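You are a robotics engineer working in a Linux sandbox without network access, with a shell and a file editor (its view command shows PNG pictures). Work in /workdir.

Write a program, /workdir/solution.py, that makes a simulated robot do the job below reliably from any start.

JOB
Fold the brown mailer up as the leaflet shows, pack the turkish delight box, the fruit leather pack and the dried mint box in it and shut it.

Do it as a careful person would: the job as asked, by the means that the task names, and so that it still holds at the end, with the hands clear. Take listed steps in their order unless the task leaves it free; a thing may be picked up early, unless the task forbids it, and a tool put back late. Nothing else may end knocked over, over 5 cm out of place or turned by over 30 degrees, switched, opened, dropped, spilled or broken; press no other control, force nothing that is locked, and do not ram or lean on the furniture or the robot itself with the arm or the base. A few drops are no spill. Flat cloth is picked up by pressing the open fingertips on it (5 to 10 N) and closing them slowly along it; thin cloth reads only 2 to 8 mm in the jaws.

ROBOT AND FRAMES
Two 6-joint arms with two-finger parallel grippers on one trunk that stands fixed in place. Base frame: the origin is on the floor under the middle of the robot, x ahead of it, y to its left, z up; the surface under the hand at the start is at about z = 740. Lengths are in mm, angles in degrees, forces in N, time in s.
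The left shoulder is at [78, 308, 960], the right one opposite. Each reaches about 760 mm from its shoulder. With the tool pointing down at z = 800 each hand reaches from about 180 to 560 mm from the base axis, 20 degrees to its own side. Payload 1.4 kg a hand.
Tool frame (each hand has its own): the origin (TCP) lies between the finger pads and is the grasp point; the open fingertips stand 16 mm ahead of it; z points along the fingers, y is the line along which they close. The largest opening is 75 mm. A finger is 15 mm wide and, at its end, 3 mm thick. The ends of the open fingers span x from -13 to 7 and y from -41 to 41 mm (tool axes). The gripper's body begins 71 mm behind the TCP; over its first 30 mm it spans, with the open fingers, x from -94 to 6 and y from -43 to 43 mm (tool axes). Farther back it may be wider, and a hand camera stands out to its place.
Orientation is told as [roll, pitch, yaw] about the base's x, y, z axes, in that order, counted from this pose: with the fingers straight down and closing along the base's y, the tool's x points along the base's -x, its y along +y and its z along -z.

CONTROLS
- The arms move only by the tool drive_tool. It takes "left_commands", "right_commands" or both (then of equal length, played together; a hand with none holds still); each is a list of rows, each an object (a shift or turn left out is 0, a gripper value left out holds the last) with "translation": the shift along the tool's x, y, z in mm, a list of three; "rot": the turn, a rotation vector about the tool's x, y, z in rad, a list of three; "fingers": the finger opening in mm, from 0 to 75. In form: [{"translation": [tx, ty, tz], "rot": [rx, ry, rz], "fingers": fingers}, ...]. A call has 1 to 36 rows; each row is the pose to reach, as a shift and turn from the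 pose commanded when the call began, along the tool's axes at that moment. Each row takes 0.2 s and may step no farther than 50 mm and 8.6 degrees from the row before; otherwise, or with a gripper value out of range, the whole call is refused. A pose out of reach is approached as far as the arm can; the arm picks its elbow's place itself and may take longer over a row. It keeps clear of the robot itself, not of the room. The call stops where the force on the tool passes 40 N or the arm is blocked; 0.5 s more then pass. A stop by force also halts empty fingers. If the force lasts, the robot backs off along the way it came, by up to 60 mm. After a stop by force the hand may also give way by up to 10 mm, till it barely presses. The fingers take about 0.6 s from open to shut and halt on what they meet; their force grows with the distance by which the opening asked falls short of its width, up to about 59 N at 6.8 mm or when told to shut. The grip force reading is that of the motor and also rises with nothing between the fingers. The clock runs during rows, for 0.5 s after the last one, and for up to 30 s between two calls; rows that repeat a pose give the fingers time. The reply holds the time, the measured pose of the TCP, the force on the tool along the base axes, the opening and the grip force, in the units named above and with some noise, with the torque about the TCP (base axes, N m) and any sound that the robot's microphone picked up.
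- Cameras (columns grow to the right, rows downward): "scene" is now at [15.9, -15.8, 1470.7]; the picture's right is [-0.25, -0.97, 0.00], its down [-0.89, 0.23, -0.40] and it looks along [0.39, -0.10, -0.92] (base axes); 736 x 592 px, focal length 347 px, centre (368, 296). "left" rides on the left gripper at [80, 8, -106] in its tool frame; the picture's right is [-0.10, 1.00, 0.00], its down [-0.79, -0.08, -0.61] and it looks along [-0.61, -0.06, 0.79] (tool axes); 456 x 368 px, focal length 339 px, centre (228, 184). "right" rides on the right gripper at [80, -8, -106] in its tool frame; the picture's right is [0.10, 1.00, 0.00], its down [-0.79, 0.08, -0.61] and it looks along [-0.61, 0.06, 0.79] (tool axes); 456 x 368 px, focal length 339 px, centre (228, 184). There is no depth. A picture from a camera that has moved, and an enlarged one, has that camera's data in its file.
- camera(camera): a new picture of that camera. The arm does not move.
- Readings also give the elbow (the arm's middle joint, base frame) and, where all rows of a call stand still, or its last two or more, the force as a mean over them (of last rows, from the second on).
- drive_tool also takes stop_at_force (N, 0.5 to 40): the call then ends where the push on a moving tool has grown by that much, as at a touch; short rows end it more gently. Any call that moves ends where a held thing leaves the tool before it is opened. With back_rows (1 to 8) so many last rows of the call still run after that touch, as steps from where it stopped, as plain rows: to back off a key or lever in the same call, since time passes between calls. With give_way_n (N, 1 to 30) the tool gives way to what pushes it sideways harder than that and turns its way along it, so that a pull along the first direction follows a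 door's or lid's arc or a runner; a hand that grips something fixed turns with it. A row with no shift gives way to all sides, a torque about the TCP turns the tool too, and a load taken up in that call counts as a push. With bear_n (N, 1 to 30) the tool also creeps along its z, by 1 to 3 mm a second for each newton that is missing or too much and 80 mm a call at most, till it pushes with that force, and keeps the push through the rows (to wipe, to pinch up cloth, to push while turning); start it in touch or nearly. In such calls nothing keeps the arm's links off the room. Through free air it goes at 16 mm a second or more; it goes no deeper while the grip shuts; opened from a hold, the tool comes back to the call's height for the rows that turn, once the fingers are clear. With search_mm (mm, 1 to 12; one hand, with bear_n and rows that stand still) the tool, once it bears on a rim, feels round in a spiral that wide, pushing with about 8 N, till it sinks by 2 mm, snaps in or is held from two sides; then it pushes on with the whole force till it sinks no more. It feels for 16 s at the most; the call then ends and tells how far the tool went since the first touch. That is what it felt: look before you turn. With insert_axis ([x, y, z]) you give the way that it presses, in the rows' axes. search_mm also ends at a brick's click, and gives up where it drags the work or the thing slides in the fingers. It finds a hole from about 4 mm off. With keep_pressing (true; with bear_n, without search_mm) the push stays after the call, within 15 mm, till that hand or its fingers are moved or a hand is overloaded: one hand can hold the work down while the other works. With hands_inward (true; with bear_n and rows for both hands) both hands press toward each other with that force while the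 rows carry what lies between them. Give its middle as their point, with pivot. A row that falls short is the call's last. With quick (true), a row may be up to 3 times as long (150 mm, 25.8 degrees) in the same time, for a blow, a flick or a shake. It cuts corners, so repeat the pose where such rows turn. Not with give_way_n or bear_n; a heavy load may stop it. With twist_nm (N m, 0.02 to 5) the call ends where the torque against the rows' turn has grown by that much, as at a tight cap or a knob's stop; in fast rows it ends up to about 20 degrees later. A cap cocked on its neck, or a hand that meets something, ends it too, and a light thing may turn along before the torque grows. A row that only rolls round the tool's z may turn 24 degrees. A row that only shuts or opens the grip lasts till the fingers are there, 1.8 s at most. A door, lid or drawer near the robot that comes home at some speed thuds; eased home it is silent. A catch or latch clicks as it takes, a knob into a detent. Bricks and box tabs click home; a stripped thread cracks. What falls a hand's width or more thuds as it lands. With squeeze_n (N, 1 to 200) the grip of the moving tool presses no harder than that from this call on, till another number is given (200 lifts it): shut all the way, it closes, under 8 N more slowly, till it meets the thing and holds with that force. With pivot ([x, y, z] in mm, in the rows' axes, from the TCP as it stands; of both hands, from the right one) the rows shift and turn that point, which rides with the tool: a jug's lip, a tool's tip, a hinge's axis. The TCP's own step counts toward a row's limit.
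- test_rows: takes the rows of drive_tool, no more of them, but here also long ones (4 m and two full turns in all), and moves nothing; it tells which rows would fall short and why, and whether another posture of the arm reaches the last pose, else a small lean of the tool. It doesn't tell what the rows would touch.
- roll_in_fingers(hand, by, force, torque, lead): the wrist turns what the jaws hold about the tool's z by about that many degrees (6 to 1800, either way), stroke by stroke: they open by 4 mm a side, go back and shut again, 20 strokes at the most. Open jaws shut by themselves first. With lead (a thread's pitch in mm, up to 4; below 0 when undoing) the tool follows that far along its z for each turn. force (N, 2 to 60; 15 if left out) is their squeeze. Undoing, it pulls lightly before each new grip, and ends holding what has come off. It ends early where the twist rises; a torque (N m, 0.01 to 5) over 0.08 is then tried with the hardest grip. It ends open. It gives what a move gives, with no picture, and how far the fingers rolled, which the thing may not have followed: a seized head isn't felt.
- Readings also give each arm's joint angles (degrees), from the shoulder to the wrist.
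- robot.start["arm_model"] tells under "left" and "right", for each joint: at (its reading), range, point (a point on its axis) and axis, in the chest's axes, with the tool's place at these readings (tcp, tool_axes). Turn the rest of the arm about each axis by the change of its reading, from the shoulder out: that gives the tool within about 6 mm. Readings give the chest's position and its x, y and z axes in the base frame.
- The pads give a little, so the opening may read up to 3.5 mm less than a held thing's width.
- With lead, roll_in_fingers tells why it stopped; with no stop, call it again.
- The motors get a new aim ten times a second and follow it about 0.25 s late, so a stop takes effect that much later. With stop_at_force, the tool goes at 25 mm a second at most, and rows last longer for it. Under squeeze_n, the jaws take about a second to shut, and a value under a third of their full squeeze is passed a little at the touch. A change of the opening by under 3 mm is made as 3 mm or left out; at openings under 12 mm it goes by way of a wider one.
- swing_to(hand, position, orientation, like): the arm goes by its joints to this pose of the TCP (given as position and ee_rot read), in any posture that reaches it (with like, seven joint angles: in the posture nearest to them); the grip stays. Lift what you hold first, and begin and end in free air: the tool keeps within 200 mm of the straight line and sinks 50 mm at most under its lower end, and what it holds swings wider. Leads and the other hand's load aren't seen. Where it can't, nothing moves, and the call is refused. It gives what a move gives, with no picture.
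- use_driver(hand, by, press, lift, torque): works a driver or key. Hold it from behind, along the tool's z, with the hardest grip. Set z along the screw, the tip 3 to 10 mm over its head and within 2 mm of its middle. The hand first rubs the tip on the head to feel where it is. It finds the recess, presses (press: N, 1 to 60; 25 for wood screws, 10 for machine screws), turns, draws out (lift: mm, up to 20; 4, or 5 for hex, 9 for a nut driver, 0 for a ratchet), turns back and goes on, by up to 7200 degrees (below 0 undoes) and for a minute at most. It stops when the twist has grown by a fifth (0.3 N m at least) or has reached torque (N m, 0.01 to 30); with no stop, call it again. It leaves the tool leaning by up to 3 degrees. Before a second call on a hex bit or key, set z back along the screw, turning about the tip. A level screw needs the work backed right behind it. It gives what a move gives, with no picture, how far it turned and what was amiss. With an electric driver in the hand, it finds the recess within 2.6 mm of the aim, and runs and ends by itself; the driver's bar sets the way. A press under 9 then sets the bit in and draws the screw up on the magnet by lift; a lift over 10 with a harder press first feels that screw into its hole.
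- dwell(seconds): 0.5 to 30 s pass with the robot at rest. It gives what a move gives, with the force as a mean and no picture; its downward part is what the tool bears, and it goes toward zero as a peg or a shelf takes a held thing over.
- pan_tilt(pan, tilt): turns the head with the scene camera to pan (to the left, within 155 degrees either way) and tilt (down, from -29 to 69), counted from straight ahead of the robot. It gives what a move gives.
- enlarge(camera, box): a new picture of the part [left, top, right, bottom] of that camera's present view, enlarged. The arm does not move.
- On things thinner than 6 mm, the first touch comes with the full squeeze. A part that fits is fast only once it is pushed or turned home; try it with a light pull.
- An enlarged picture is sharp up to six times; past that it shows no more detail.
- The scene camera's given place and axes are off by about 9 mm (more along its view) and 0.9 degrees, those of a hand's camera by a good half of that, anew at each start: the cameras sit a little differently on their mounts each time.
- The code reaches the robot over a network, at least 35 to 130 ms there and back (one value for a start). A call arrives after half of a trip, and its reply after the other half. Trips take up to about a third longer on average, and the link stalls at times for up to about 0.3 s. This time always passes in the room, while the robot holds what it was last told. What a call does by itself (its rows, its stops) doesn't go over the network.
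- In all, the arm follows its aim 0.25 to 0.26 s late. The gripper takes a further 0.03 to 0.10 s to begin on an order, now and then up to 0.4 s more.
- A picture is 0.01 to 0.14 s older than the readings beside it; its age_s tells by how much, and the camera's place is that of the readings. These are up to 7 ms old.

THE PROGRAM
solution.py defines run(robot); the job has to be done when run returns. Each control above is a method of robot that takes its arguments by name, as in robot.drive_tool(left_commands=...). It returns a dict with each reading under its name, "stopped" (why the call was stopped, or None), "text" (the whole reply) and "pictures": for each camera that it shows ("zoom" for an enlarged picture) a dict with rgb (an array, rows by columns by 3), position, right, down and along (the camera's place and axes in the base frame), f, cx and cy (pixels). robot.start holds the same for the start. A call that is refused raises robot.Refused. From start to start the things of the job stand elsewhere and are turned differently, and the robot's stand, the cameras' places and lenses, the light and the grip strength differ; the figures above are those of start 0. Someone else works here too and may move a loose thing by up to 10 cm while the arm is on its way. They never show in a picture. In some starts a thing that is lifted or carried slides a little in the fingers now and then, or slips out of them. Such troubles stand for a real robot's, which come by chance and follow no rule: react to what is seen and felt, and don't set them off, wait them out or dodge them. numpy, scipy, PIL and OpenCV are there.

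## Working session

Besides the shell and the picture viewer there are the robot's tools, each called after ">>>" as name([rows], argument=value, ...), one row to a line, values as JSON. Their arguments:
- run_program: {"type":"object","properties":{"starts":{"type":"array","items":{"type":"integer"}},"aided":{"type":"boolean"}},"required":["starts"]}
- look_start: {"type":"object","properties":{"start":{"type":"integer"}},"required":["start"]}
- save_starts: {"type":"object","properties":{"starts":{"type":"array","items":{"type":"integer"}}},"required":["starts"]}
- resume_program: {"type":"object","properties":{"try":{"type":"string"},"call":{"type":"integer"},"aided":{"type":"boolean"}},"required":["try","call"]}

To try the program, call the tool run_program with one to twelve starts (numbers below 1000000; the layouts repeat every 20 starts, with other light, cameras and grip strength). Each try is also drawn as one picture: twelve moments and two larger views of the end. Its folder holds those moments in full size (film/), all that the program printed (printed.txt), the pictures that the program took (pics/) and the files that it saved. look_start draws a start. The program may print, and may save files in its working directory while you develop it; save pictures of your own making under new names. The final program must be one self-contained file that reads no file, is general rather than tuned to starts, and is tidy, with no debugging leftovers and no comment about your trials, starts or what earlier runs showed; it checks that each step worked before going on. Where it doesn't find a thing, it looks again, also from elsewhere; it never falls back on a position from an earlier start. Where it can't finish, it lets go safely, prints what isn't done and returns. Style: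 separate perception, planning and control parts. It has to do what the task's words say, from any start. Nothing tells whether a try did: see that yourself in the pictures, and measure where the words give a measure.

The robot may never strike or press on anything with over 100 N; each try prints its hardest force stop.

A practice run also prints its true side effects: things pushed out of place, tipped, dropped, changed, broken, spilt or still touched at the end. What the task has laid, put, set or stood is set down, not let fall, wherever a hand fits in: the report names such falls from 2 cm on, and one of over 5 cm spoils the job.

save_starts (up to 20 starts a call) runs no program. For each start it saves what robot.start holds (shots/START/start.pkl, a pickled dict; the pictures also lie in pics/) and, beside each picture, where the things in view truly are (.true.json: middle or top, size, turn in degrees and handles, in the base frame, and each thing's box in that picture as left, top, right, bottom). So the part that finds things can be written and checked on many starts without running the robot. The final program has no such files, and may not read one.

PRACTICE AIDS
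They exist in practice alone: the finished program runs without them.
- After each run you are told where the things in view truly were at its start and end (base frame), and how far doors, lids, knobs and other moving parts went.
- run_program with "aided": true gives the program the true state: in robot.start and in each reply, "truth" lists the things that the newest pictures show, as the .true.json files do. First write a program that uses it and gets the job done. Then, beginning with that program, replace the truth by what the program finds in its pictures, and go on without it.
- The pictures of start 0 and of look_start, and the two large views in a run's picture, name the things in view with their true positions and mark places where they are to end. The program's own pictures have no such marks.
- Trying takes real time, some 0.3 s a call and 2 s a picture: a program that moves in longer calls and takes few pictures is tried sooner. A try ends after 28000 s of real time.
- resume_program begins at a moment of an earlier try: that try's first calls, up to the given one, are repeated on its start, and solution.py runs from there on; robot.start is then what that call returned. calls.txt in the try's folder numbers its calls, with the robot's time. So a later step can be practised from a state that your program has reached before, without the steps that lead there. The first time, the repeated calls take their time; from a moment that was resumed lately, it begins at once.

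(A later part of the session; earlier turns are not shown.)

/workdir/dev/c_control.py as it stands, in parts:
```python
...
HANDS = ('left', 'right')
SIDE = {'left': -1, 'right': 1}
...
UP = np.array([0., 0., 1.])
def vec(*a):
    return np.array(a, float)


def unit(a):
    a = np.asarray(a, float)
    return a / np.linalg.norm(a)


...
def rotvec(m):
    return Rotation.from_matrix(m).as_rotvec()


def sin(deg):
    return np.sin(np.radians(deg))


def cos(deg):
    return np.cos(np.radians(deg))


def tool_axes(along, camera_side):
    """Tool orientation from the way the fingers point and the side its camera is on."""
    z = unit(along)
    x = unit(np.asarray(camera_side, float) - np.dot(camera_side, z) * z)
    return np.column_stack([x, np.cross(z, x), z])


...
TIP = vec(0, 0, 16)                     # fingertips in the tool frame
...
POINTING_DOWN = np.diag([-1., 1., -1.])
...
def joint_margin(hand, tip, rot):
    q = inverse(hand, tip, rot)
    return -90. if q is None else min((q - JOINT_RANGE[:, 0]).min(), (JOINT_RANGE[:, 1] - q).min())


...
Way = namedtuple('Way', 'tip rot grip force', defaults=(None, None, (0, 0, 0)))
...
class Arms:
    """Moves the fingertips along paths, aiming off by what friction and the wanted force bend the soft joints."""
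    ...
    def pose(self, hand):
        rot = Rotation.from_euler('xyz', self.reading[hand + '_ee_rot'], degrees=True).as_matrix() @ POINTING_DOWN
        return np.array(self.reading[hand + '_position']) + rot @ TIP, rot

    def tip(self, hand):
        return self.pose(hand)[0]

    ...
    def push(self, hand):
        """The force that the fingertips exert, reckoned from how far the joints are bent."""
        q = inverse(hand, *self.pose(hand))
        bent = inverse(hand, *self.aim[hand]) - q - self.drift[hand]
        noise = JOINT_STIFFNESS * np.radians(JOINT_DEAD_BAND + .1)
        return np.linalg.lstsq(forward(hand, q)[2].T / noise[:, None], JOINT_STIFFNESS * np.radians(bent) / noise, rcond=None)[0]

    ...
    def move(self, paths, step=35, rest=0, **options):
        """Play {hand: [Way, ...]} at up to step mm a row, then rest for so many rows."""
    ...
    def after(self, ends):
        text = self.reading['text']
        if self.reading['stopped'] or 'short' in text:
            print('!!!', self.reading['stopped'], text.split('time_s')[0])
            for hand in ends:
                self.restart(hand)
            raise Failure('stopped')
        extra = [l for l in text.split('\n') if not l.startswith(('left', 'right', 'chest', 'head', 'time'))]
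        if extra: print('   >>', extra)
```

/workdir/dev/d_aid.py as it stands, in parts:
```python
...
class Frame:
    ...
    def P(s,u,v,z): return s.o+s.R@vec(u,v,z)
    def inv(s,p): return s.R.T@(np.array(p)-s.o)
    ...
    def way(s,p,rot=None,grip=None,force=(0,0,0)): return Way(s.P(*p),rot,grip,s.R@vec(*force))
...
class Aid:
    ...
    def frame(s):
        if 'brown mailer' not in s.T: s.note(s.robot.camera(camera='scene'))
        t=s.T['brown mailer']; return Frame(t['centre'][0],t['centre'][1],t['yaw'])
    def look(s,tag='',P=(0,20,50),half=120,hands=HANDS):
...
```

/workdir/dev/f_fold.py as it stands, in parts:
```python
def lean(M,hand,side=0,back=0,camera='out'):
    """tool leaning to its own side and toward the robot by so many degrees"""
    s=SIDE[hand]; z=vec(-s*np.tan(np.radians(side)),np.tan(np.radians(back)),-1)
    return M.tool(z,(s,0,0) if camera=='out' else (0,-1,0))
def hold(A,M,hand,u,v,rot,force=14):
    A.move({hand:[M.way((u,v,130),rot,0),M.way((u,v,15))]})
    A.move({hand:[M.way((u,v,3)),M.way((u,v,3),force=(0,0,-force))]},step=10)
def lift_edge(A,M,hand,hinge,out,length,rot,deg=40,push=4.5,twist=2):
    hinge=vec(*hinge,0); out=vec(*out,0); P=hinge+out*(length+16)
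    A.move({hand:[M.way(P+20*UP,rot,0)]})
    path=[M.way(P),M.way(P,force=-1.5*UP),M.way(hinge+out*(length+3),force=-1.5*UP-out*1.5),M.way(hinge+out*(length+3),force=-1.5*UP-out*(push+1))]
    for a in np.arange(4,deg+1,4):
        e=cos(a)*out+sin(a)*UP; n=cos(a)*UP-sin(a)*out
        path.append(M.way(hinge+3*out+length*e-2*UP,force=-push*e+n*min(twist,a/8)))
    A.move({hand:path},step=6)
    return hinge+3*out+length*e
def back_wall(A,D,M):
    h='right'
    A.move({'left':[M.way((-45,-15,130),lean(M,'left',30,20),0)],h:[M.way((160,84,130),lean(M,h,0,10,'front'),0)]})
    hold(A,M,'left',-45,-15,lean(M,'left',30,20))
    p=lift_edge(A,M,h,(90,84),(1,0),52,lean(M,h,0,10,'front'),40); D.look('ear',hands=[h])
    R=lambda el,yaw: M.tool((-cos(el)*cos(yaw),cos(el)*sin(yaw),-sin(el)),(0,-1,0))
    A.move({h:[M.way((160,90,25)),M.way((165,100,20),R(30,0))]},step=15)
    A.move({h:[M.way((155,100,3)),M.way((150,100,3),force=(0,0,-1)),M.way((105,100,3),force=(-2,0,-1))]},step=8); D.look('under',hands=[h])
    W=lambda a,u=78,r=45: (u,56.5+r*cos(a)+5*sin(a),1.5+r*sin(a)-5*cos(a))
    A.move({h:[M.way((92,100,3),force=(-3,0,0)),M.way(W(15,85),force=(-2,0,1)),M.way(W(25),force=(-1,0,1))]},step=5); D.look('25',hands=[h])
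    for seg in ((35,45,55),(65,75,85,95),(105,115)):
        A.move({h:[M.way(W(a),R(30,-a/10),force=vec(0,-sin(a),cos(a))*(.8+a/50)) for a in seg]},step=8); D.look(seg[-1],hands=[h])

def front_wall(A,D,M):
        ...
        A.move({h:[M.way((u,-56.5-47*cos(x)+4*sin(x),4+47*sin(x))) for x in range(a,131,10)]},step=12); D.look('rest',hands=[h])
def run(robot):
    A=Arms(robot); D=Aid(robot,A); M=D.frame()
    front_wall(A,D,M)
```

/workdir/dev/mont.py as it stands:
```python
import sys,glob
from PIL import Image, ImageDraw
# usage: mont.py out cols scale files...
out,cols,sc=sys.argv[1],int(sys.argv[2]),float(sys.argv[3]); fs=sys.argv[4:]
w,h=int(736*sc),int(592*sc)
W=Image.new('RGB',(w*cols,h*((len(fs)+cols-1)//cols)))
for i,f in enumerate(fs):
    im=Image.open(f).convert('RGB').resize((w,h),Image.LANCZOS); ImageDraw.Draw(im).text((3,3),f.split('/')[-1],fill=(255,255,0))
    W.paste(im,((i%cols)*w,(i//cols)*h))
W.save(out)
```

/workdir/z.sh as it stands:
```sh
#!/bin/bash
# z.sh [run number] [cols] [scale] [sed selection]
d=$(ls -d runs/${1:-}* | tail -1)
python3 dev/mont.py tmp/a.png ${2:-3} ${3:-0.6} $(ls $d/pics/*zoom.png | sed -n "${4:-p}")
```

```bash
cd /workdir && ls runs/011_start7 runs/011_start7/* | head -40; cat runs/011_start7/printed.txt; tail -5 runs/011_start7/calls.txt | cut -c1-1500
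```

```text
runs/011_start7/calls.txt
runs/011_start7/film.png
runs/011_start7/printed.txt
runs/011_start7/solution.py

runs/011_start7:
calls.txt
film
film.png
pics
printed.txt
solution.py

runs/011_start7/film:
00_0s.png
01_0s.png
02_0s.png
03_5s.png
04_5s.png
05_5s.png
06_5s.png
07_5s.png
08_5s.png
09_9s.png
10_9s.png
11_9s.png

runs/011_start7/pics:
000_left.json
000_left.png
000_right.json
000_right.png
000_scene.json
000_scene.png
!!! None 
Traceback (most recent call last):
  File "solution.py", line 303, in run
    front_wall(A,D,M)
    ~~~~~~~~~~^^^^^^^
  File "solution.py", line 283, in front_wall
    p=lift_edge(A,M,h,(u,-56.5),(0,-1),65,R,40,push=5,twist=2.5); D.look('lift',hands=[h])
  File "solution.py", line 258, in lift_edge
    A.move({hand:[M.way(P+20*UP,rot,0)]})
    ~~~~~~^^^^^^^^^^^^^^^^^^^^^^^^^^^^^^^
  File "solution.py", line 209, in move
    self.after(ends)
    ~~~~~~~~~~^^^^^^
  File "solution.py", line 218, in after
    raise Failure('stopped')
<run_path>.Failure: stopped
1 3.8 s drive_tool
2 5.5 s drive_tool
3 7.7 s drive_tool
4 9.1 s drive_tool
```

View /workdir/start0/pics/000_scene.png

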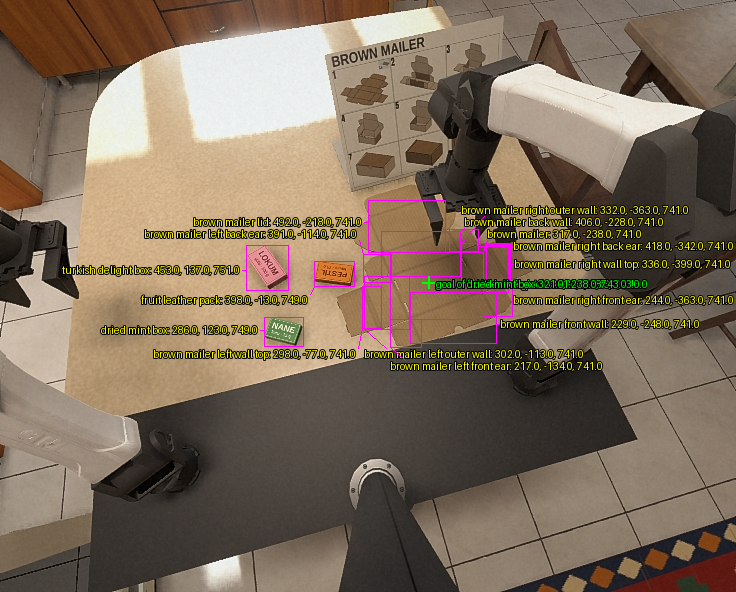

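```bash
cd /workdir && python3 - <<'E'
import json,glob
for s in range(20):
    T={}
    for f in glob.glob(f'shots/{s}/pics/*.true.json')+glob.glob(f'shots/{s}/*.true.json'):
        d=json.load(open(f))
        for t in (d if isinstance(d,list) else d.get('things',d.get('truth',[]))): T[t['name']]=t
    out=[]
    for n in ('brown mailer','turkish delight box','fruit leather pack','dried mint box'):
        t=T.get(n)
        out.append('-' if t is None else f"{t['centre'][0]:.0f},{t['centre'][1]:.0f},{t['yaw']:.0f}")
    print(s,' | '.join(out),[n for n in T if 'mailer' not in n and n not in ('turkish delight box','fruit leather pack','dried mint box')])
E
ls shots/7 shots/7/pics
```

```text
0 317,-238,-83 | 453,137,-158 | 398,-13,68 | 286,123,-118 []
1 326,-112,-99 | 628,-1,85 | 519,47,124 | 420,210,102 []
2 331,-126,-108 | 601,68,-82 | 485,133,-136 | 359,171,-12 []
3 266,-143,-72 | 329,318,-157 | 278,196,72 | 401,159,147 []
4 312,-175,-127 | 341,176,-136 | 511,46,-30 | 500,186,-21 []
5 407,-175,-71 | 411,254,-12 | 535,106,77 | 524,259,64 []
6 412,-325,-126 | 534,83,-53 | 531,-17,177 | 319,1,-28 []
7 322,-32,-76 | 512,265,23 | 563,176,8 | 366,329,113 []
8 380,-184,-114 | 562,139,39 | 535,-18,-111 | 447,153,124 []
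9 244,-161,-67 | 410,101,-89 | 296,176,8 | 499,130,105 []
10 295,-115,-144 | 684,36,-93 | 555,239,-101 | 571,-32,142 []
11 384,-187,-77 | 514,52,96 | 399,99,0 | 499,158,-159 []
12 237,-238,-112 | 369,126,159 | 442,6,48 | 494,162,-136 []
13 373,-182,-115 | 459,100,171 | 582,67,169 | 275,69,-59 []
14 281,-52,-116 | 480,289,172 | 480,106,-180 | 213,181,-116 []
15 336,-293,-75 | 534,57,174 | 450,-56,-95 | 333,87,-4 []
16 322,-262,-67 | 467,237,82 | 276,155,66 | 341,26,-75 []
17 463,-186,-88 | 621,185,163 | 557,38,-66 | 380,206,178 []
18 293,-236,-103 | 424,222,138 | 486,44,-116 | 384,103,38 []
19 280,-77,-86 | 512,194,132 | 415,312,-57 | 253,246,36 []
shots/7:
pics
start.pkl

shots/7/pics:
000_left.json
000_left.png
000_left.true.json
000_right.json
000_right.png
000_right.true.json
000_scene.json
000_scene.png
000_scene.true.json
```

View /workdir/runs/011_start7/film/11_9s.png

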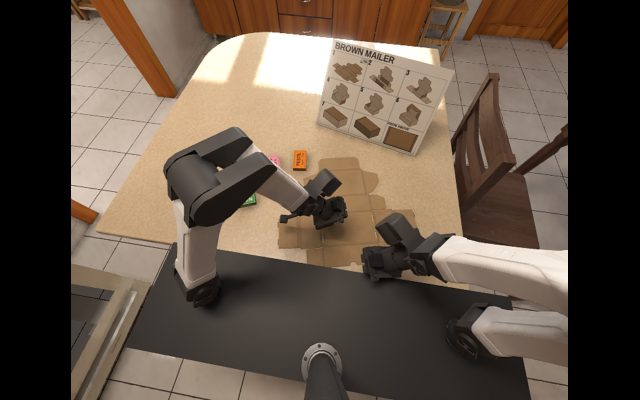

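```bash
cd /workdir && python3 - <<'E'
import re
s=open('dev/c_control.py').read()
s=s.replace("""print('!!!', self.reading['stopped'], text.split('time_s')[0])""","""print('!!!', self.reading['stopped'], [l for l in text.split('\\n') if not l.startswith(('left_', 'right_', 'chest', 'head', 'time'))])""")
open('dev/c_control.py','w').write(s)
s=open('dev/f_fold.py').read()
s=s[:s.index('def run(robot)')]
s+='''def drag(A,D,M,G,force=7):
    pts={'left':(-125,0),'right':(125,0)}
    A.move({h:[M.way((*pts[h],130),lean(M,h,10,0,'front'),0),M.way((*pts[h],15))] for h in HANDS})
    A.move({h:[M.way((*pts[h],3)),M.way((*pts[h],3),force=(0,0,-force))] for h in HANDS},step=10)
    y0=np.degrees(np.arctan2(M.R[1,0],M.R[0,0])); y1=np.degrees(np.arctan2(G.R[1,0],G.R[0,0]))
    Fs=[Frame(*(M.o+(G.o-M.o)*t)[:2],y0+(y1-y0)*t) for t in np.linspace(0,1,6)[1:]]
    def f(h):
        d=unit(G.P(*pts[h],0)-M.P(*pts[h],0)); return d*force*.4-force*UP
    A.move({h:[Way(F.P(*pts[h],3),lean(F,h,10,0,'front'),0,f(h)) for F in Fs] for h in HANDS},step=15)
    A.move({h:[G.way((*pts[h],3)),G.way((*pts[h],130))] for h in HANDS},step=20)
    return D.look('dragged',half=200)
def run(robot):
    A=Arms(robot); D=Aid(robot,A); M=D.frame()
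    M=drag(A,D,M,Frame(390,-60,-90))
    front_wall(A,D,M)
'''
open('dev/f_fold.py','w').write(s)
E
cat > mk.sh <<'E'
#!/bin/bash
cd /workdir; cat dev/c_control.py dev/d_aid.py dev/f_fold.py "$@" > solution.py; python3 -m py_compile solution.py
E
chmod +x mk.sh; ./mk.sh
```

```text
(no output)
```

>>> run_program(starts=[7], aided=true)

```text
start 7: the program ran to its end; ended at 76 s after 49 calls; force stops 0; side effects: parcel is still touched; picture: runs/012_start7/film.png
truly, at the start (base frame, mm): brown mailer middle [322.0, -32.0, 741.0], turned -76.0 degrees; turkish delight box middle [512.0, 265.0, 751.0], turned 23.0 degrees; brown mailer inside top [326.0, -31.0, 743.0], turned -76.0 degrees; fruit leather pack middle [563.0, 176.0, 749.0], turned 8.0 degrees; dried mint box middle [366.0, 329.0, 749.0], turned 113.0 degrees; brown mailer right outer wall middle [352.0, -155.0, 741.0], turned to -0.0 degrees (shut 90.0, open 0.0); brown mailer front wall middle [236.0, -53.0, 741.0], turned to 0.0 degrees (shut 90.0, open 0.0); brown mailer back wall middle [409.0, -11.0, 741.0], turned to -0.0 degrees (shut 90.0, open 0.0); brown mailer right front ear middle [265.0, -165.0, 741.0], turned to -0.0 degrees (shut 90.0, open 0.0); brown mailer right back ear middle [435.0, -123.0, 741.0], turned to 0.0 degrees (shut 90.0, open 0.0); brown mailer right wall top middle [361.0, -189.0, 741.0], turned to 0.0 degrees (shut 90.0, open 0.0); brown mailer right inner wall middle [369.0, -224.0, 741.0], turned to 0.0 degrees (shut 90.0, open 0.0); brown mailer left outer wall middle [293.0, 90.0, 741.0], turned to -0.0 degrees (shut 90.0, open 0.0); brown mailer left inner wall middle [276.0, 159.0, 741.0], turned to 0.0 degrees (shut 90.0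, open 0.0); brown mailer left front ear middle [210.0, 59.0, 741.0], turned to -0.0 degrees (shut 90.0, open 0.0); brown mailer left back ear middle [380.0, 100.0, 741.0], turned to 0.0 degrees (shut 90.0, open 0.0)
truly, at the end (base frame, mm): brown mailer middle [369.0, -52.0, 741.0], turned -84.0 degrees; turkish delight box middle [512.0, 265.0, 751.0], turned 23.0 degrees; brown mailer inside top [373.0, -51.0, 743.0], turned -84.0 degrees; fruit leather pack middle [563.0, 176.0, 749.0], turned 8.0 degrees; dried mint box middle [366.0, 329.0, 749.0], turned 113.0 degrees; brown mailer left outer wall middle [355.0, 73.0, 742.0], turned to 0.0 degrees (shut 90.0, open 0.0); brown mailer right outer wall middle [383.0, -177.0, 741.0], turned to -0.0 degrees (shut 90.0, open 0.0); brown mailer left back ear middle [443.0, 72.0, 742.0], turned to 0.0 degrees (shut 90.0, open 0.0); brown mailer front wall middle [281.0, -62.0, 741.0], turned to 0.0 degrees (shut 90.0, open 0.0); brown mailer right front ear middle [295.0, -176.0, 742.0], turned to 0.0 degrees (shut 90.0, open 0.0); brown mailer back wall middle [458.0, -42.0, 741.0], turned to 0.0 degrees (shut 90.0, open 0.0); brown mailer left wall top middle [351.0, 109.0, 742.0], turned to 0.1 degrees (shut 90.0, open 0.0); brown mailer left front ear middle [269.0, 53.0, 742.0], turned to 0.0 degrees (shut 90.0, open 0.0); brown mailer right wall top middle [387.0, -213.0, 742.0], turned to 0.1 degrees (shut 90.0, open 0.0); brown mailer left inner wall middle [347.0, 144.0, 742.0], turned to 0.0 degrees (shut 90.0, open 0.0); brown mailer right back ear middle [469.0, -156.0, 742.0], turned to 0.0 degrees (shut 90.0, open 0.0)
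truly, parts that move: brown mailer right outer wall turns from 90 (shut) to 0 (open) degrees: -0 at the start, -0 to -0 on the way, -0 at the end; brown mailer front wall turns from 90 (shut) to 0 (open) degrees: 0 at the start, 0 to 0 on the way, 0 at the end; brown mailer back wall turns from 90 (shut) to 0 (open) degrees: -0 at the start, -0 to -0 on the way, 0 at the end; brown mailer right front ear turns from 90 (shut) to 0 (open) degrees: -0 at the start, -0 to -0 on the way, 0 at the end; brown mailer right back ear turns from 90 (shut) to 0 (open) degrees: 0 at the start, 0 to 0 on the way, 0 at the end; brown mailer right wall top turns from 90 (shut) to 0 (open) degrees: 0 at the start, 0 to 0.1 on the way, 0.1 at the end; brown mailer right inner wall turns from 90 (shut) to 0 (open) degrees: 0 at the start, 0 to 0 on the way, -0 at the end; brown mailer left outer wall turns from 90 (shut) to 0 (open) degrees: -0 at the start, -0 to -0 on the way, 0 at the end
[dragged]  | [368.0, -51.0, 742.0] -84.0 0 | l:[-112.4   34.5  132.8] e[0.7 0.5 2.8] F[ 0.3  0.2 -2.6] r:[135.9   9.2 134.1] e[0.4 1.4 4.1] F[-0.  -0.  -2.6]
[lift]  | [368.0, -51.0, 741.0] -84.0 0 | r:[ 40.5 -70.4  56.2] e[-9.5 38.9 16.4] F[-0.6  1.3 -3.2]
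[free]  | [368.0, -51.0, 741.0] -84.0 0 | r:[  53.2 -135.7    2.9] e[ 3.2 -0.7  0.9] F[-2.   0.6 -3.7]
[50]  | [368.0, -51.0, 741.0] -84.0 0 | r:[ 40.3 -78.4  45.8] e[-9.7 26.9 14. ] F[-0.4  1.2 -3.1]
[80]  | [368.0, -51.0, 741.0] -84.0 0 | r:[ 43.6 -48.6  55.6] e[-6.4 26.2  9.6] F[0.3 0.1 0.3]
[90]  | [368.0, -51.0, 741.0] -84.0 0 | r:[ 45.8 -37.2  55.6] e[-4.2 24.3  7.1] F[ 0.   0.3 -0.1]
[100]  | [368.0, -51.0, 741.0] -84.0 0 | r:[ 47.2 -31.2  54.3] e[-2.8 22.1  5.9] F[ 0.   0.3 -0.2]
[110]  | [368.0, -51.0, 741.0] -84.0 0 | r:[ 47.9 -24.9  51.2] e[-2.1 20.3  4.5] F[-0.   0.3 -0.3]
[120]  | [368.0, -51.0, 741.0] -84.0 0 | r:[ 49.6 -20.2  46.2] e[-0.4 17.1  2.5] F[0.2 0.  0.3]
[alone]  | [368.0, -51.0, 741.0] -84.0 0 | r:[ 54.8 -30.8  39.3] e[ 4.8  6.5 -4.4] F[-0.3  0.4 -1.9]
[150]  | [368.0, -51.0, 741.0] -84.0 0 | r:[ 59.1 -24.8  16. ] e[  9.1  -6.5 -11.6] F[ 0.1  0.1 -0.3]
[180]  | [368.0, -51.0, 741.0] -84.0 0 | r:[ 61.1 -29.5   4.1] e[ 11.1 -20.   -0.4] F[ -2.6   2.9 -13.5]
[rest]  | [368.0, -51.0, 741.0] -84.0 0 | r:[ 49.8 -99.9 132.5] e[-0.2  0.1  2.5] F[-0.7  0.  -1.3]
[back 60]  | [369.0, -52.0, 741.0] -84.0 0 | r:[  56.6 -101.7   36.9] e[  7.7 -24.3  -7.8] F[ 0.1 -0.5  1.3]
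[rest]  | [369.0, -52.0, 741.0] -84.0 0 | r:[ 49.1 -23.4  38.2] e[ 0.2  0.8 -1.8] F[ 0.3 -0.   0.5]
[back 30]  | [369.0, -52.0, 741.0] -84.0 0 | r:[  59.  -117.1   17.3] e[ 10.1 -21.  -10.2] F[ 0.5 -0.4  3.3]
[rest]  | [369.0, -52.0, 741.0] -84.0 0 | r:[ 49.1 -23.2  39. ] e[ 0.2  1.  -1. ] F[-0.   0.2 -0.3]
[back 5]  | [369.0, -52.0, 741.0] -84.0 0 | r:[  57.5 -117.7    5.4] e[  8.6 -14.8  -6.8] F[-0.3  0.3  0.1]
[rest]  | [369.0, -52.0, 741.0] -84.0 0 | r:[ 48.1 -26.8  40.4] e[-0.8  0.4 -2.1] F[0.2 0.1 0.4]
```

```bash
cd /workdir && ./z.sh 012 2 0.8 '1,4p' && cat runs/012_start7/calls.txt | head -20
```

```text
1 2.8 s drive_tool
2 4.4 s drive_tool
3 7.0 s drive_tool
4 9.4 s drive_tool
5 9.6 s enlarge
6 13.2 s drive_tool
7 14.8 s drive_tool
8 17.0 s drive_tool
9 18.4 s drive_tool
10 23.3 s drive_tool
11 23.4 s enlarge
12 24.8 s drive_tool
13 24.9 s enlarge
14 27.7 s drive_tool
15 27.8 s enlarge
16 29.6 s drive_tool
17 29.7 s enlarge
18 31.0 s drive_tool
19 31.1 s enlarge
20 32.3 s drive_tool
```

View /workdir/tmp/a.png

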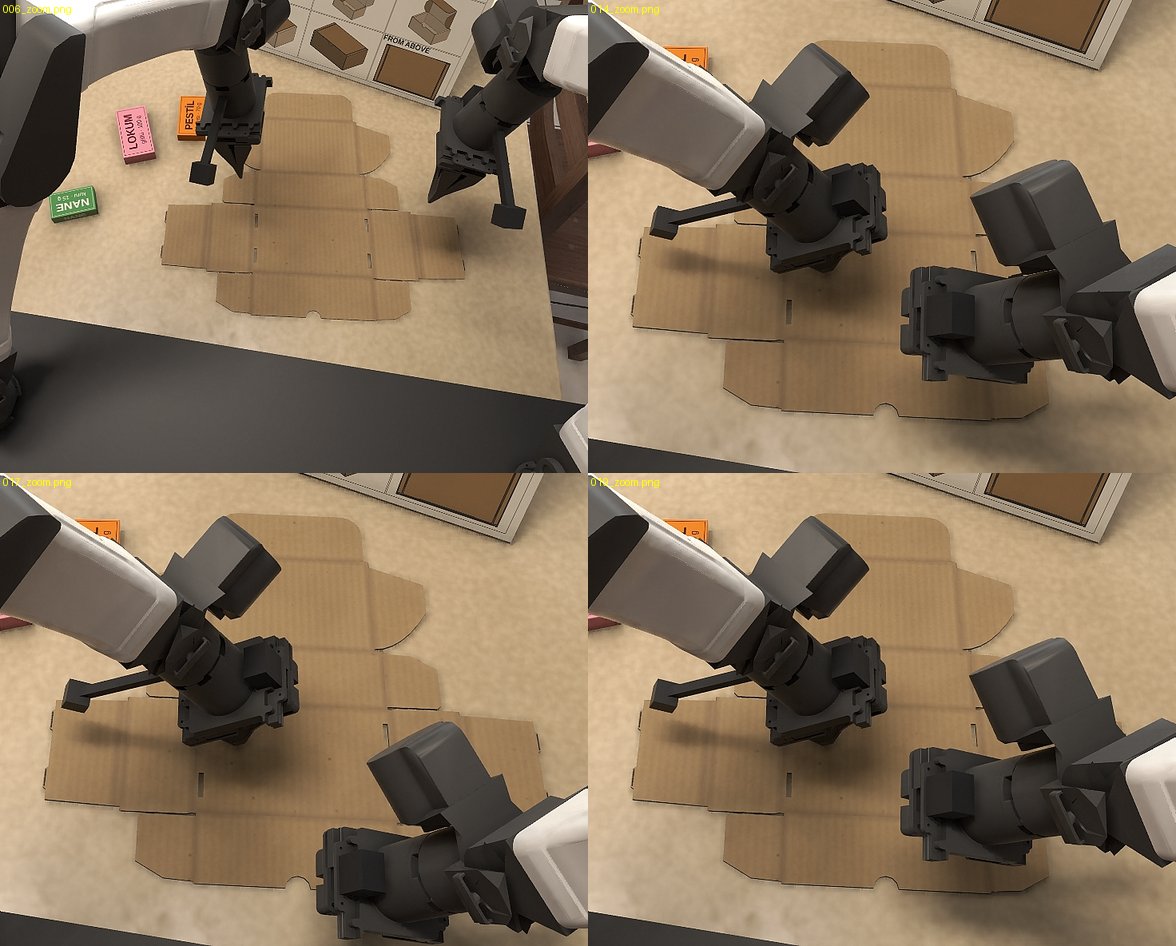

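```bash
cd /workdir && cat >> dev/d_aid.py <<'E'
import os,glob
class DevArms(Arms):
    """keeps its state by time so that a resumed try knows the commanded pose"""
    def __init__(s,robot):
        super().__init__(robot); s.log={}
        t=robot.start['time_s']
        if t>0:
            for f in sorted(glob.glob('/workdir/runs/*/states.pkl'))[::-1]:
                L=pickle.load(open(f,'rb'))
                k=(round(t,1),tuple(robot.start['left_position']),tuple(robot.start['right_position']))
                if k in L:
                    s.aim,g,s.drift,s.extra=L[k]; s.goal={h:Way(*w) for h,w in g.items()}; print('state from',f); break
            else: print('NO STATE')
    extra=None
    def after(s,ends):
        r=s.reading
        s.log[(round(r['time_s'],1),tuple(r['left_position']),tuple(r['right_position']))]=(dict(s.aim),{h:tuple(w) for h,w in s.goal.items()},dict(s.drift),s.extra)
        pickle.dump(s.log,open('states.pkl','wb'))
        super().after(ends)
E
python3 - <<'E'
s=open('/workdir/dev/f_fold.py').read()
s=s[:s.index('def run(robot)')]
open('/workdir/dev/f_fold.py','w').write(s)
E
cat > dev/x.py <<'E'
def run(robot):
    A=DevArms(robot); D=Aid(robot,A); M=D.frame()
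    M=drag(A,D,M,Frame(410,-60,-92))
    h='right'; u=50
    RL=lean(M,'left',35,0)
    A.move({'left':[M.way((-45,15,130),RL,0)],h:[M.way((u,-140,130),lean(M,h,0,0),0)]})
    hold(A,M,'left',-45,15,RL)
    for side,back in ((25,5),(0,0),(10,10)):
        R=lean(M,h,side,back); print(side,back)
        A.move({h:[M.way((u,-137,40),R,0),M.way((u,-137,15))]})
        for f in (0,2,4):
            A.move({h:[M.way((u,-137,2),force=(0,0,-f))]},step=6); print('  down',f,M.inv(A.tip(h)),M.R.T@A.push(h))
        for v,f in ((-130,1),(-124,2),(-124,3),(-124,4),(-124,5),(-124,6)):
            A.move({h:[M.way((u,v,2),force=(0,f,-3))]},step=6); print('  in',f,M.inv(A.tip(h)),M.R.T@A.push(h))
        for f in (2,1,0):
            A.move({h:[M.way((u,-124,2),force=(0,5,-f))]},step=6); print('  up',f,M.inv(A.tip(h)),M.R.T@A.push(h))
        A.move({h:[M.way((u,-124,2),force=(0,0,-1)),M.way((u,-137,30))]},step=10)
E
./mk.sh dev/x.py
```

```text
(no output)
```

>>> run_program(starts=[7], aided=true)

```text
start 7: the program ran to its end; ended at 59 s after 50 calls; force stops 0; side effects: parcel is still touched; picture: runs/013_start7/film.png
truly, at the start (base frame, mm): brown mailer middle [322.0, -32.0, 741.0], turned -76.0 degrees; turkish delight box middle [512.0, 265.0, 751.0], turned 23.0 degrees; brown mailer inside top [326.0, -31.0, 743.0], turned -76.0 degrees; fruit leather pack middle [563.0, 176.0, 749.0], turned 8.0 degrees; dried mint box middle [366.0, 329.0, 749.0], turned 113.0 degrees; brown mailer right outer wall middle [352.0, -155.0, 741.0], turned to -0.0 degrees (shut 90.0, open 0.0); brown mailer front wall middle [236.0, -53.0, 741.0], turned to 0.0 degrees (shut 90.0, open 0.0); brown mailer back wall middle [409.0, -11.0, 741.0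], turned to -0.0 degrees (shut 90.0, open 0.0); brown mailer right front ear middle [265.0, -165.0, 741.0], turned to -0.0 degrees (shut 90.0, open 0.0); brown mailer right back ear middle [435.0, -123.0, 741.0], turned to 0.0 degrees (shut 90.0, open 0.0); brown mailer right wall top middle [361.0, -189.0, 741.0], turned to 0.0 degrees (shut 90.0, open 0.0); brown mailer right inner wall middle [369.0, -224.0, 741.0], turned to 0.0 degrees (shut 90.0, open 0.0); brown mailer left outer wall middle [293.0, 90.0, 741.0], turned to -0.0 degrees (shut 90.0, open 0.0); brown mailer left inner wall middle [276.0, 159.0, 741.0], turned to 0.0 degrees (shut 90.0, open 0.0); brown mailer left front ear middle [210.0, 59.0, 741.0], turned to -0.0 degrees (shut 90.0, open 0.0); brown mailer left back ear middle [380.0, 100.0, 741.0], turned to 0.0 degrees (shut 90.0, open 0.0)
truly, at the end (base frame, mm): brown mailer middle [386.0, -51.0, 741.0], turned -85.0 degrees; turkish delight box middle [512.0, 265.0, 751.0], turned 23.0 degrees; brown mailer inside top [390.0, -51.0, 743.0], turned -85.0 degrees; fruit leather pack middle [563.0, 176.0, 749.0], turned 8.0 degrees; dried mint box middle [366.0, 329.0, 749.0], turned 113.0 degrees; brown mailer left outer wall middle [375.0, 74.0, 742.0], turned to 0.0 degrees (shut 90.0, open 0.0); brown mailer front wall middle [298.0, -59.0, 742.0], turned to 0.0 degrees (shut 90.0, open 0.0); brown mailer right front ear middle [309.0, -174.0, 742.0], turned to 0.0 degrees (shut 90.0, open 0.0); brown mailer left back ear middle [464.0, 71.0, 742.0], turned to 0.0 degrees (shut 90.0, open 0.0); brown mailer back wall middle [475.0, -44.0, 741.0], turned to 0.0 degrees (shut 90.0, open 0.0); brown mailer left wall top middle [372.0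, 110.0, 742.0], turned to 0.1 degrees (shut 90.0, open 0.0); brown mailer left front ear middle [289.0, 56.0, 742.0], turned to 0.0 degrees (shut 90.0, open 0.0); brown mailer left inner wall middle [369.0, 145.0, 742.0], turned to 0.0 degrees (shut 90.0, open 0.0); brown mailer right outer wall middle [397.0, -177.0, 742.0], turned to 0.0 degrees (shut 90.0, open 0.0); brown mailer left lid wing middle [553.0, 69.0, 742.0], turned to 0.0 degrees (shut 90.0, open 0.0); brown mailer lid middle [562.0, -36.0, 741.0], turned to -0.0 degrees (shut 90.0, open 0.0)
truly, parts that move: brown mailer right outer wall turns from 90 (shut) to 0 (open) degrees: -0 at the start, -0 to -0 on the way, 0 at the end; brown mailer front wall turns from 90 (shut) to 0 (open) degrees: 0 at the start, 0 to 0 on the way, 0 at the end; brown mailer back wall turns from 90 (shut) to 0 (open) degrees: -0 at the start, -0 to -0 on the way, 0 at the end; brown mailer right front ear turns from 90 (shut) to 0 (open) degrees: -0 at the start, -0 to -0 on the way, 0 at the end; brown mailer right back ear turns from 90 (shut) to 0 (open) degrees: 0 at the start, 0 to 0 on the way, 0 at the end; brown mailer right wall top turns from 90 (shut) to 0 (open) degrees: 0 at the start, 0 to 0.1 on the way, 0.1 at the end; brown mailer right inner wall turns from 90 (shut) to 0 (open) degrees: 0 at the start, 0 to 0 on the way, 0 at the end; brown mailer left outer wall turns from 90 (shut) to 0 (open) degrees: -0 at the start, -0 to -0 on the way, 0 at the end
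[dragged]  | [385.0, -51.0, 742.0] -85.0 0 | l:[-112.    40.2  132.5] e[0.9 0.9 2.5] F[ 0.2  0.  -2.2] r:[137.2  10.3 133.4] e[2.  1.5 3.4] F[-0.7  0.1 -2.4]
25 5
  down 0 [  50.7 -139.4    3. ] [-1.3  1.4 -4.8]
  down 2 [  50.7 -139.8    2.8] [-1.1  1.3 -6.5]
  down 4 [  50.9 -140.     2.9] [-1.1  1.3 -8.4]
  in 1 [  51.7 -138.5    2.7] [ -2.1   3.8 -11.4]
  in 2 [  52.1 -137.9    2.4] [ -1.8   5.4 -12.1]
  in 3 [  52.  -137.6    2.5] [ -2.1   6.6 -12.9]
  in 4 [  52.1 -137.1    2.9] [ -2.4   7.6 -13.5]
  in 5 [  52.2 -136.7    2.9] [ -2.5   8.7 -14. ]
  in 6 [  52.4 -136.3    2.7] [ -2.4   9.6 -13.6]
  up 2 [  52.4 -136.6    2.6] [ -2.4   8.7 -12.5]
  up 1 [  52.3 -136.4    2.7] [ -2.3   8.7 -11.6]
  up 0 [  52.2 -136.3    2.7] [ -2.4   8.8 -10.6]
0 0
  down 0 [  51.  -139.1    1.1] [-0.3 -0.1  0. ]
  down 2 [  51.4 -138.8    1. ] [-0.3 -0.1 -1.5]
  down 4 [  50.8 -139.4    0.9] [-0.2 -0.1 -3.7]
  in 1 [  52.  -132.2    1.2] [-0.4  1.  -2.5]
  in 2 [  52.5 -127.6    1.2] [-0.2  2.4 -3.1]
  in 3 [  52.4 -124.     1.3] [-0.5  2.9 -2.7]
  in 4 [  52.  -120.5    1.3] [-0.6  3.4 -2.4]
  in 5 [  52.  -120.1    1.4] [-0.6  4.3 -2.5]
  in 6 [  51.8 -119.7    1.4] [-0.6  5.3 -2.5]
  up 2 [  51.9 -120.1    1.4] [-0.7  4.3 -1.5]
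  up 1 [  52.1 -119.7    1.5] [-0.8  4.2 -0.3]
  up 0 [  52.1 -119.6    1.6] [-0.8  4.1  0.6]
10 10
  down 0 [  52.  -140.2    2.4] [-0.4  0.8 -2.7]
  down 2 [  52.4 -140.     2.3] [-0.5  1.  -4.9]
  down 4 [  51.6 -140.8    2.4] [-0.4  1.1 -7.4]
  in 1 [  53.3 -139.     2.4] [-0.3  3.7 -8.5]
  in 2 [  53.5 -138.4    2.1] [ -0.1   6.3 -11.1]
  in 3 [  53.5 -137.9    2.2] [ -0.2   7.3 -10.9]
  in 4 [  53.3 -137.3    2.4] [ -0.2   8.2 -11. ]
  in 5 [  53.2 -137.1    2.6] [ -0.2   9.3 -11.2]
  in 6 [  53.3 -136.8    2.7] [ -0.3  10.3 -11.5]
  up 2 [  53.2 -137.     2.6] [ -0.2   9.4 -10.1]
  up 1 [  53.3 -136.9    2.6] [-0.2  9.4 -9.1]
  up 0 [  53.4 -136.8    2.7] [-0.3  9.4 -8.1]
```

```bash
cd /workdir && python3 - <<'E'
s=open('/workdir/dev/f_fold.py').read()
a=s.index('def lift_edge'); b=s.index('def back_wall'); c=s.index('def drag')
s=s[:a]+'''def lift_edge(A,M,hand,hinge,out,length,rot,deg=40,push=5,twist=2):
    hinge=vec(*hinge,0); out=vec(*out,0); P=hinge+out*(length+14)
    A.move({hand:[M.way(P+20*UP,rot,0)]})
    A.move({hand:[M.way(P+2*UP),M.way(P+2*UP,force=-3*UP)]},step=6)
    z=M.inv(A.tip(hand))[2]; E=hinge+out*(length+3)+z*UP
    A.move({hand:[M.way(E,force=-2.5*UP-out*2.5),M.way(E,force=-2.5*UP-out*(push+1.5)),M.way(E,force=-.5*UP-out*(push+1))]},step=6)
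    at=M.inv(A.tip(hand)); print('  edge',at,'off',(at-E)@out)
    hinge=hinge+out*((at-E)@out)
    path=[]
    for a in np.arange(4,deg+1,4):
        e=cos(a)*out+sin(a)*UP; n=cos(a)*UP-sin(a)*out
        path.append(M.way(hinge+3*out+length*e+(z-1.5)*UP,force=-push*e+n*min(twist,a/8)))
    A.move({hand:path},step=6)
    return hinge+3*out+length*e
'''+s[c:]
open('/workdir/dev/f_fold.py','w').write(s)
E
cat > dev/x.py <<'E'
def run(robot):
    A=DevArms(robot); D=Aid(robot,A); M=D.frame()
    h='right'; u=25
    RL=lean(M,'left',35,0); R=lean(M,h,0,0)
    A.move({'left':[M.way((-20,30,130),RL,0)],h:[M.way((u,-140,130),R,0)]})
    hold(A,M,'left',-20,30,RL)
    p=lift_edge(A,M,h,(u,-56.5),(0,-1),65,R,44,push=5,twist=2); D.look('lift',hands=[h])
    u=45; R=lean(M,h,20,8)
    A.move({h:[M.way((25,-125,45)),M.way((u,-137,30),R),M.way((u,-135,6))]},step=15); D.look('free',hands=[h])
    E=lambda a: (u,-56.5-65*cos(a)-5,max(6,65*sin(a)-14))
    F=lambda a,c,t: (0,c*cos(a)+t*sin(a),-c*sin(a)+t*cos(a))
    A.move({h:[M.way(E(18)),M.way(E(18),force=F(18,4,0))]+[M.way(E(a),force=F(a,3,1)) for a in (25,30,40,50)]},step=6); D.look(50,hands=[h])
    A.move({h:[M.way(E(a),force=F(a,2,1.5)) for a in (60,70,80)]},step=6); D.look(80,hands=[h])
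    W=lambda a,r=50: (u,-56.5-r*cos(a)-5*sin(a),1.5+r*sin(a)-3*cos(a))
    for a in (90,105,120):
        A.move({h:[M.way(W(a),force=F(a,1,2))]},step=6); D.look(a,hands=[h])
    A.move({h:[M.way(W(120),force=(0,1,-4))]},step=6)
    A.move({'left':[M.way((-20,30,3)),M.way((-70,30,90)),M.way((-150,30,130))]},step=20); D.look('alone',hands=[h])
    A.move({h:[M.way(W(a),force=(0,0,-4)) for a in (130,140,150)]},step=6); D.look(150,hands=[h])
    A.move({h:[M.way(W(a),force=(0,0,-4)) for a in (160,170)]},step=6); D.look(170,hands=[h])
    A.move({h:[M.way(W(a),force=(0,0,-2)) for a in (160,140,120,100)]+[M.way(W(70)),M.way((u,-100,130))]},step=8); M=D.look('rest',hands=[h])
    hold(A,M,'left',-20,30,RL)
    A.move({h:[M.way((u,-40,130)),M.way((u,-40,50))]})
    for a in (60,30,5):
        A.move({h:[M.way((u,-56.5-47*cos(x)+4*sin(x),4+47*sin(x)),force=vec(0,-sin(x),-cos(x))*2) for x in range(90,a-1,-10)]},step=8); D.look(f'back {a}',hands=[h])
        A.move({h:[M.way((u,-56.5-47*cos(x)+4*sin(x),4+47*sin(x))) for x in range(a,111,10)]},step=12); D.look('rest',hands=[h])
E
./mk.sh dev/x.py; head -6 runs/013_start7/calls.txt; ls runs/013_start7
```

```text
1 2.8 s drive_tool
2 4.4 s drive_tool
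3 7.0 s drive_tool
4 9.4 s drive_tool
5 9.6 s enlarge
6 13.0 s drive_tool
calls.txt
film
film.png
pics
printed.txt
solution.py
states.pkl
```

>>> resume_program(try="013_start7", call=4, aided=true)

```text
start 7: the program crashed; ended at 21 s after 6 calls; force stops 0; side effects: parcel is still touched; parcel front is still touched; picture: runs/014_start7/film.png
truly, at the start (base frame, mm): brown mailer middle [322.0, -32.0, 741.0], turned -76.0 degrees; turkish delight box middle [512.0, 265.0, 751.0], turned 23.0 degrees; brown mailer inside top [326.0, -31.0, 743.0], turned -76.0 degrees; fruit leather pack middle [563.0, 176.0, 749.0], turned 8.0 degrees; dried mint box middle [366.0, 329.0, 749.0], turned 113.0 degrees; brown mailer right outer wall middle [352.0, -155.0, 741.0], turned to -0.0 degrees (shut 90.0, open 0.0); brown mailer front wall middle [236.0, -53.0, 741.0], turned to 0.0 degrees (shut 90.0, open 0.0); brown mailer back wall middle [409.0, -11.0, 741.0], turned to -0.0 degrees (shut 90.0, open 0.0); brown mailer right front ear middle [265.0, -165.0, 741.0], turned to -0.0 degrees (shut 90.0, open 0.0); brown mailer right back ear middle [435.0, -123.0, 741.0], turned to 0.0 degrees (shut 90.0, open 0.0); brown mailer right wall top middle [361.0, -189.0, 741.0], turned to 0.0 degrees (shut 90.0, open 0.0); brown mailer right inner wall middle [369.0, -224.0, 741.0], turned to 0.0 degrees (shut 90.0, open 0.0); brown mailer left outer wall middle [293.0, 90.0, 741.0], turned to -0.0 degrees (shut 90.0, open 0.0); brown mailer left inner wall middle [276.0, 159.0, 741.0], turned to 0.0 degrees (shut 90.0, open 0.0); brown mailer left front ear middle [210.0, 59.0, 741.0], turned to -0.0 degrees (shut 90.0, open 0.0);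 brown mailer left back ear middle [380.0, 100.0, 741.0], turned to 0.0 degrees (shut 90.0, open 0.0)
truly, at the end (base frame, mm): brown mailer middle [387.0, -51.0, 741.0], turned -85.0 degrees; turkish delight box middle [512.0, 265.0, 751.0], turned 23.0 degrees; fruit leather pack middle [563.0, 176.0, 749.0], turned 8.0 degrees; dried mint box middle [366.0, 329.0, 749.0], turned 113.0 degrees; brown mailer front wall middle [299.0, -59.0, 741.0], turned to -0.0 degrees (shut 90.0, open 0.0); brown mailer back wall middle [476.0, -43.0, 742.0], turned to 0.0 degrees (shut 90.0, open 0.0); brown mailer right front ear middle [310.0, -173.0, 742.0], turned to 0.0 degrees (shut 90.0, open 0.0); brown mailer left outer wall middle [376.0, 74.0, 742.0], turned to 0.0 degrees (shut 90.0, open 0.0); brown mailer left back ear middle [464.0, 71.0, 742.0], turned to 0.0 degrees (shut 90.0, open 0.0); brown mailer left wall top middle [373.0, 110.0, 742.0], turned to 0.1 degrees (shut 90.0, open 0.0); brown mailer left front ear middle [290.0, 56.0, 742.0], turned to 0.0 degrees (shut 90.0, open 0.0); brown mailer lid middle [563.0, -36.0, 742.0], turned to -0.0 degrees (shut 90.0, open 0.0); brown mailer right outer wall middle [398.0, -177.0, 742.0], turned to 0.0 degrees (shut 90.0, open 0.0); brown mailer right back ear middle [484.0, -158.0, 742.0], turned to 0.0 degrees (shut 90.0, open 0.0); brown mailer left inner wall middle [370.0, 145.0, 742.0], turned to 0.0 degrees (shut 90.0, open 0.0); brown mailer left lid wing middle [554.0, 70.0, 742.0], turned to 0.0 degrees (shut 90.0, open 0.0)
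truly, parts that move: brown mailer right outer wall turns from 90 (shut) to 0 (open) degrees: -0 at the start, -0 to -0 on the way, 0 at the end; brown mailer front wall turns from 90 (shut) to 0 (open) degrees: 0 at the start, 0 to 0 on the way, -0 at the end; brown mailer back wall turns from 90 (shut) to 0 (open) degrees: -0 at the start, -0 to -0 on the way, 0 at the end; brown mailer right front ear turns from 90 (shut) to 0 (open) degrees: -0 at the start, -0 to -0 on the way, 0 at the end; brown mailer right back ear turns from 90 (shut) to 0 (open) degrees: 0 at the start, 0 to 0 on the way, 0 at the end; brown mailer right wall top turns from 90 (shut) to 0 (open) degrees: 0 at the start, 0 to 0.1 on the way, 0.1 at the end; brown mailer right inner wall turns from 90 (shut) to 0 (open) degrees: 0 at the start, 0 to 0 on the way, 0 at the end; brown mailer left outer wall turns from 90 (shut) to 0 (open) degrees: -0 at the start, -0 to -0 on the way, 0 at the end
NO STATE
!!! None ['right hand out of reach, approached as far as the arm can: row 4 (row 4: the arm would meet the other arm; short by 10.0 mm and 2.0 degrees)', "right joints allow a turn about the tool's z of: [0.0, -70.0]"]
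Traceback (most recent call last):
  File "solution.py", line 306, in run
    p=lift_edge(A,M,h,(u,-56.5),(0,-1),65,R,44,push=5,twist=2); D.look('lift',hands=[h])
  File "solution.py", line 280, in lift_edge
    A.move({hand:[M.way(E,force=-2.5*UP-out*2.5),M.way(E,force=-2.5*UP-out*(push+1.5)),M.way(E,force=-.5*UP-out*(push+1))]},step=6)
    ~~~~~~^^^^^^^^^^^^^^^^^^^^^^^^^^^^^^^^^^^^^^^^^^^^^^^^^^^^^^^^^^^^^^^^^^^^^^^^^^^^^^^^^^^^^^^^^^^^^^^^^^^^^^^^^^^^^^^^^^^^^^^^^
  File "solution.py", line 209, in move
    self.after(ends)
    ~~~~~~~~~~^^^^^^
  File "solution.py", line 267, in after
    super().after(ends)
    ~~~~~~~~~~~~~^^^^^^
  File "solution.py", line 218, in after
    raise Failure('stopped')
<run_path>.Failure: stopped
```

```bash
cd /workdir && cat > dev/x.py <<'E'
import re
def run(robot):
    A=DevArms(robot); D=Aid(robot,A); out=[]
    robot.pan_tilt(pan=0,tilt=60)
    A.move({'left':[Way(vec(300,450,950),POINTING_DOWN,0)]})
    for tip,z,x,g in (((380,60,1020),(0.45,1,0),(-1,0,0),0),((380,60,1020),(0.45,1,0),(0,0,1),0),((380,60,1020),(0.45,1,0),(0,0,1),75),((420,-100,900),(0,0,-1),(-1,0,0),0),((420,-100,900),(0,0,-1),(0,-1,0),0)):
        A.move({'right':[Way(vec(*tip),tool_axes(z,x),g)]},rest=2)
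        c=robot.camera(camera='scene')['pictures']['scene']
        t,R=A.pose('right'); d=t+R@vec(-30,0,-130)-c['position']; zz=d@c['along']; px=c['cx']+c['f']*(d@c['right'])/zz; py=c['cy']+c['f']*(d@c['down'])/zz
        p=robot.enlarge(camera='scene',box=[int(px-150),int(py-120),int(px+150),int(py+120)])['pictures']['zoom']
        out.append((p,t,R,A.reading['right_joint angles'],g))
    pickle.dump(out,open('hand.pkl','wb'))
    A.move({'right':[Way(vec(380,-330,920),POINTING_DOWN,0)],'left':[Way(vec(380,330,920),POINTING_DOWN,0)]},rest=2)
    rng=np.random.default_rng(0); S=[]
    def rnd(h,c):
        while 1:
            az=rng.uniform(0,360); le=rng.uniform(0,55); z=vec(sin(le)*cos(az),sin(le)*sin(az),-cos(le)); ca=rng.uniform(0,360)
            R=tool_axes(z,(cos(ca),sin(ca),0)); t=c+rng.uniform(-1,1,3)*[110,40,40]
            t0=t+vec(0,-SIDE[h]*200,0)
            if joint_margin(h,t,R)>6 and joint_margin(h,t0,R)>6: return t0,t,R
    def row(h,tip,rot):
        tip0,rot0=A.aim[h]
        return {'translation':(rot0.T@(tip-rot@TIP-tip0)+TIP).tolist(),'rot':rotvec(rot0.T@rot).tolist(),'fingers':0}
    for i in range(500):
        P={h:rnd(h,vec(410,0,830)) for h in HANDS}
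        ts=np.linspace(0,1,36)
        try:
            r=robot.test_rows(**{h+'_commands':[row(h,P[h][0]+t*(P[h][1]-P[h][0]),P[h][2]) for t in ts] for h in HANDS})
            S.append((P,r['text']))
            if i<3: print(r['text'][:600])
        except robot.Refused as e: print(e)
    pickle.dump(S,open('probe.pkl','wb'))
E
./mk.sh dev/x.py
```

```text
(no output)
```

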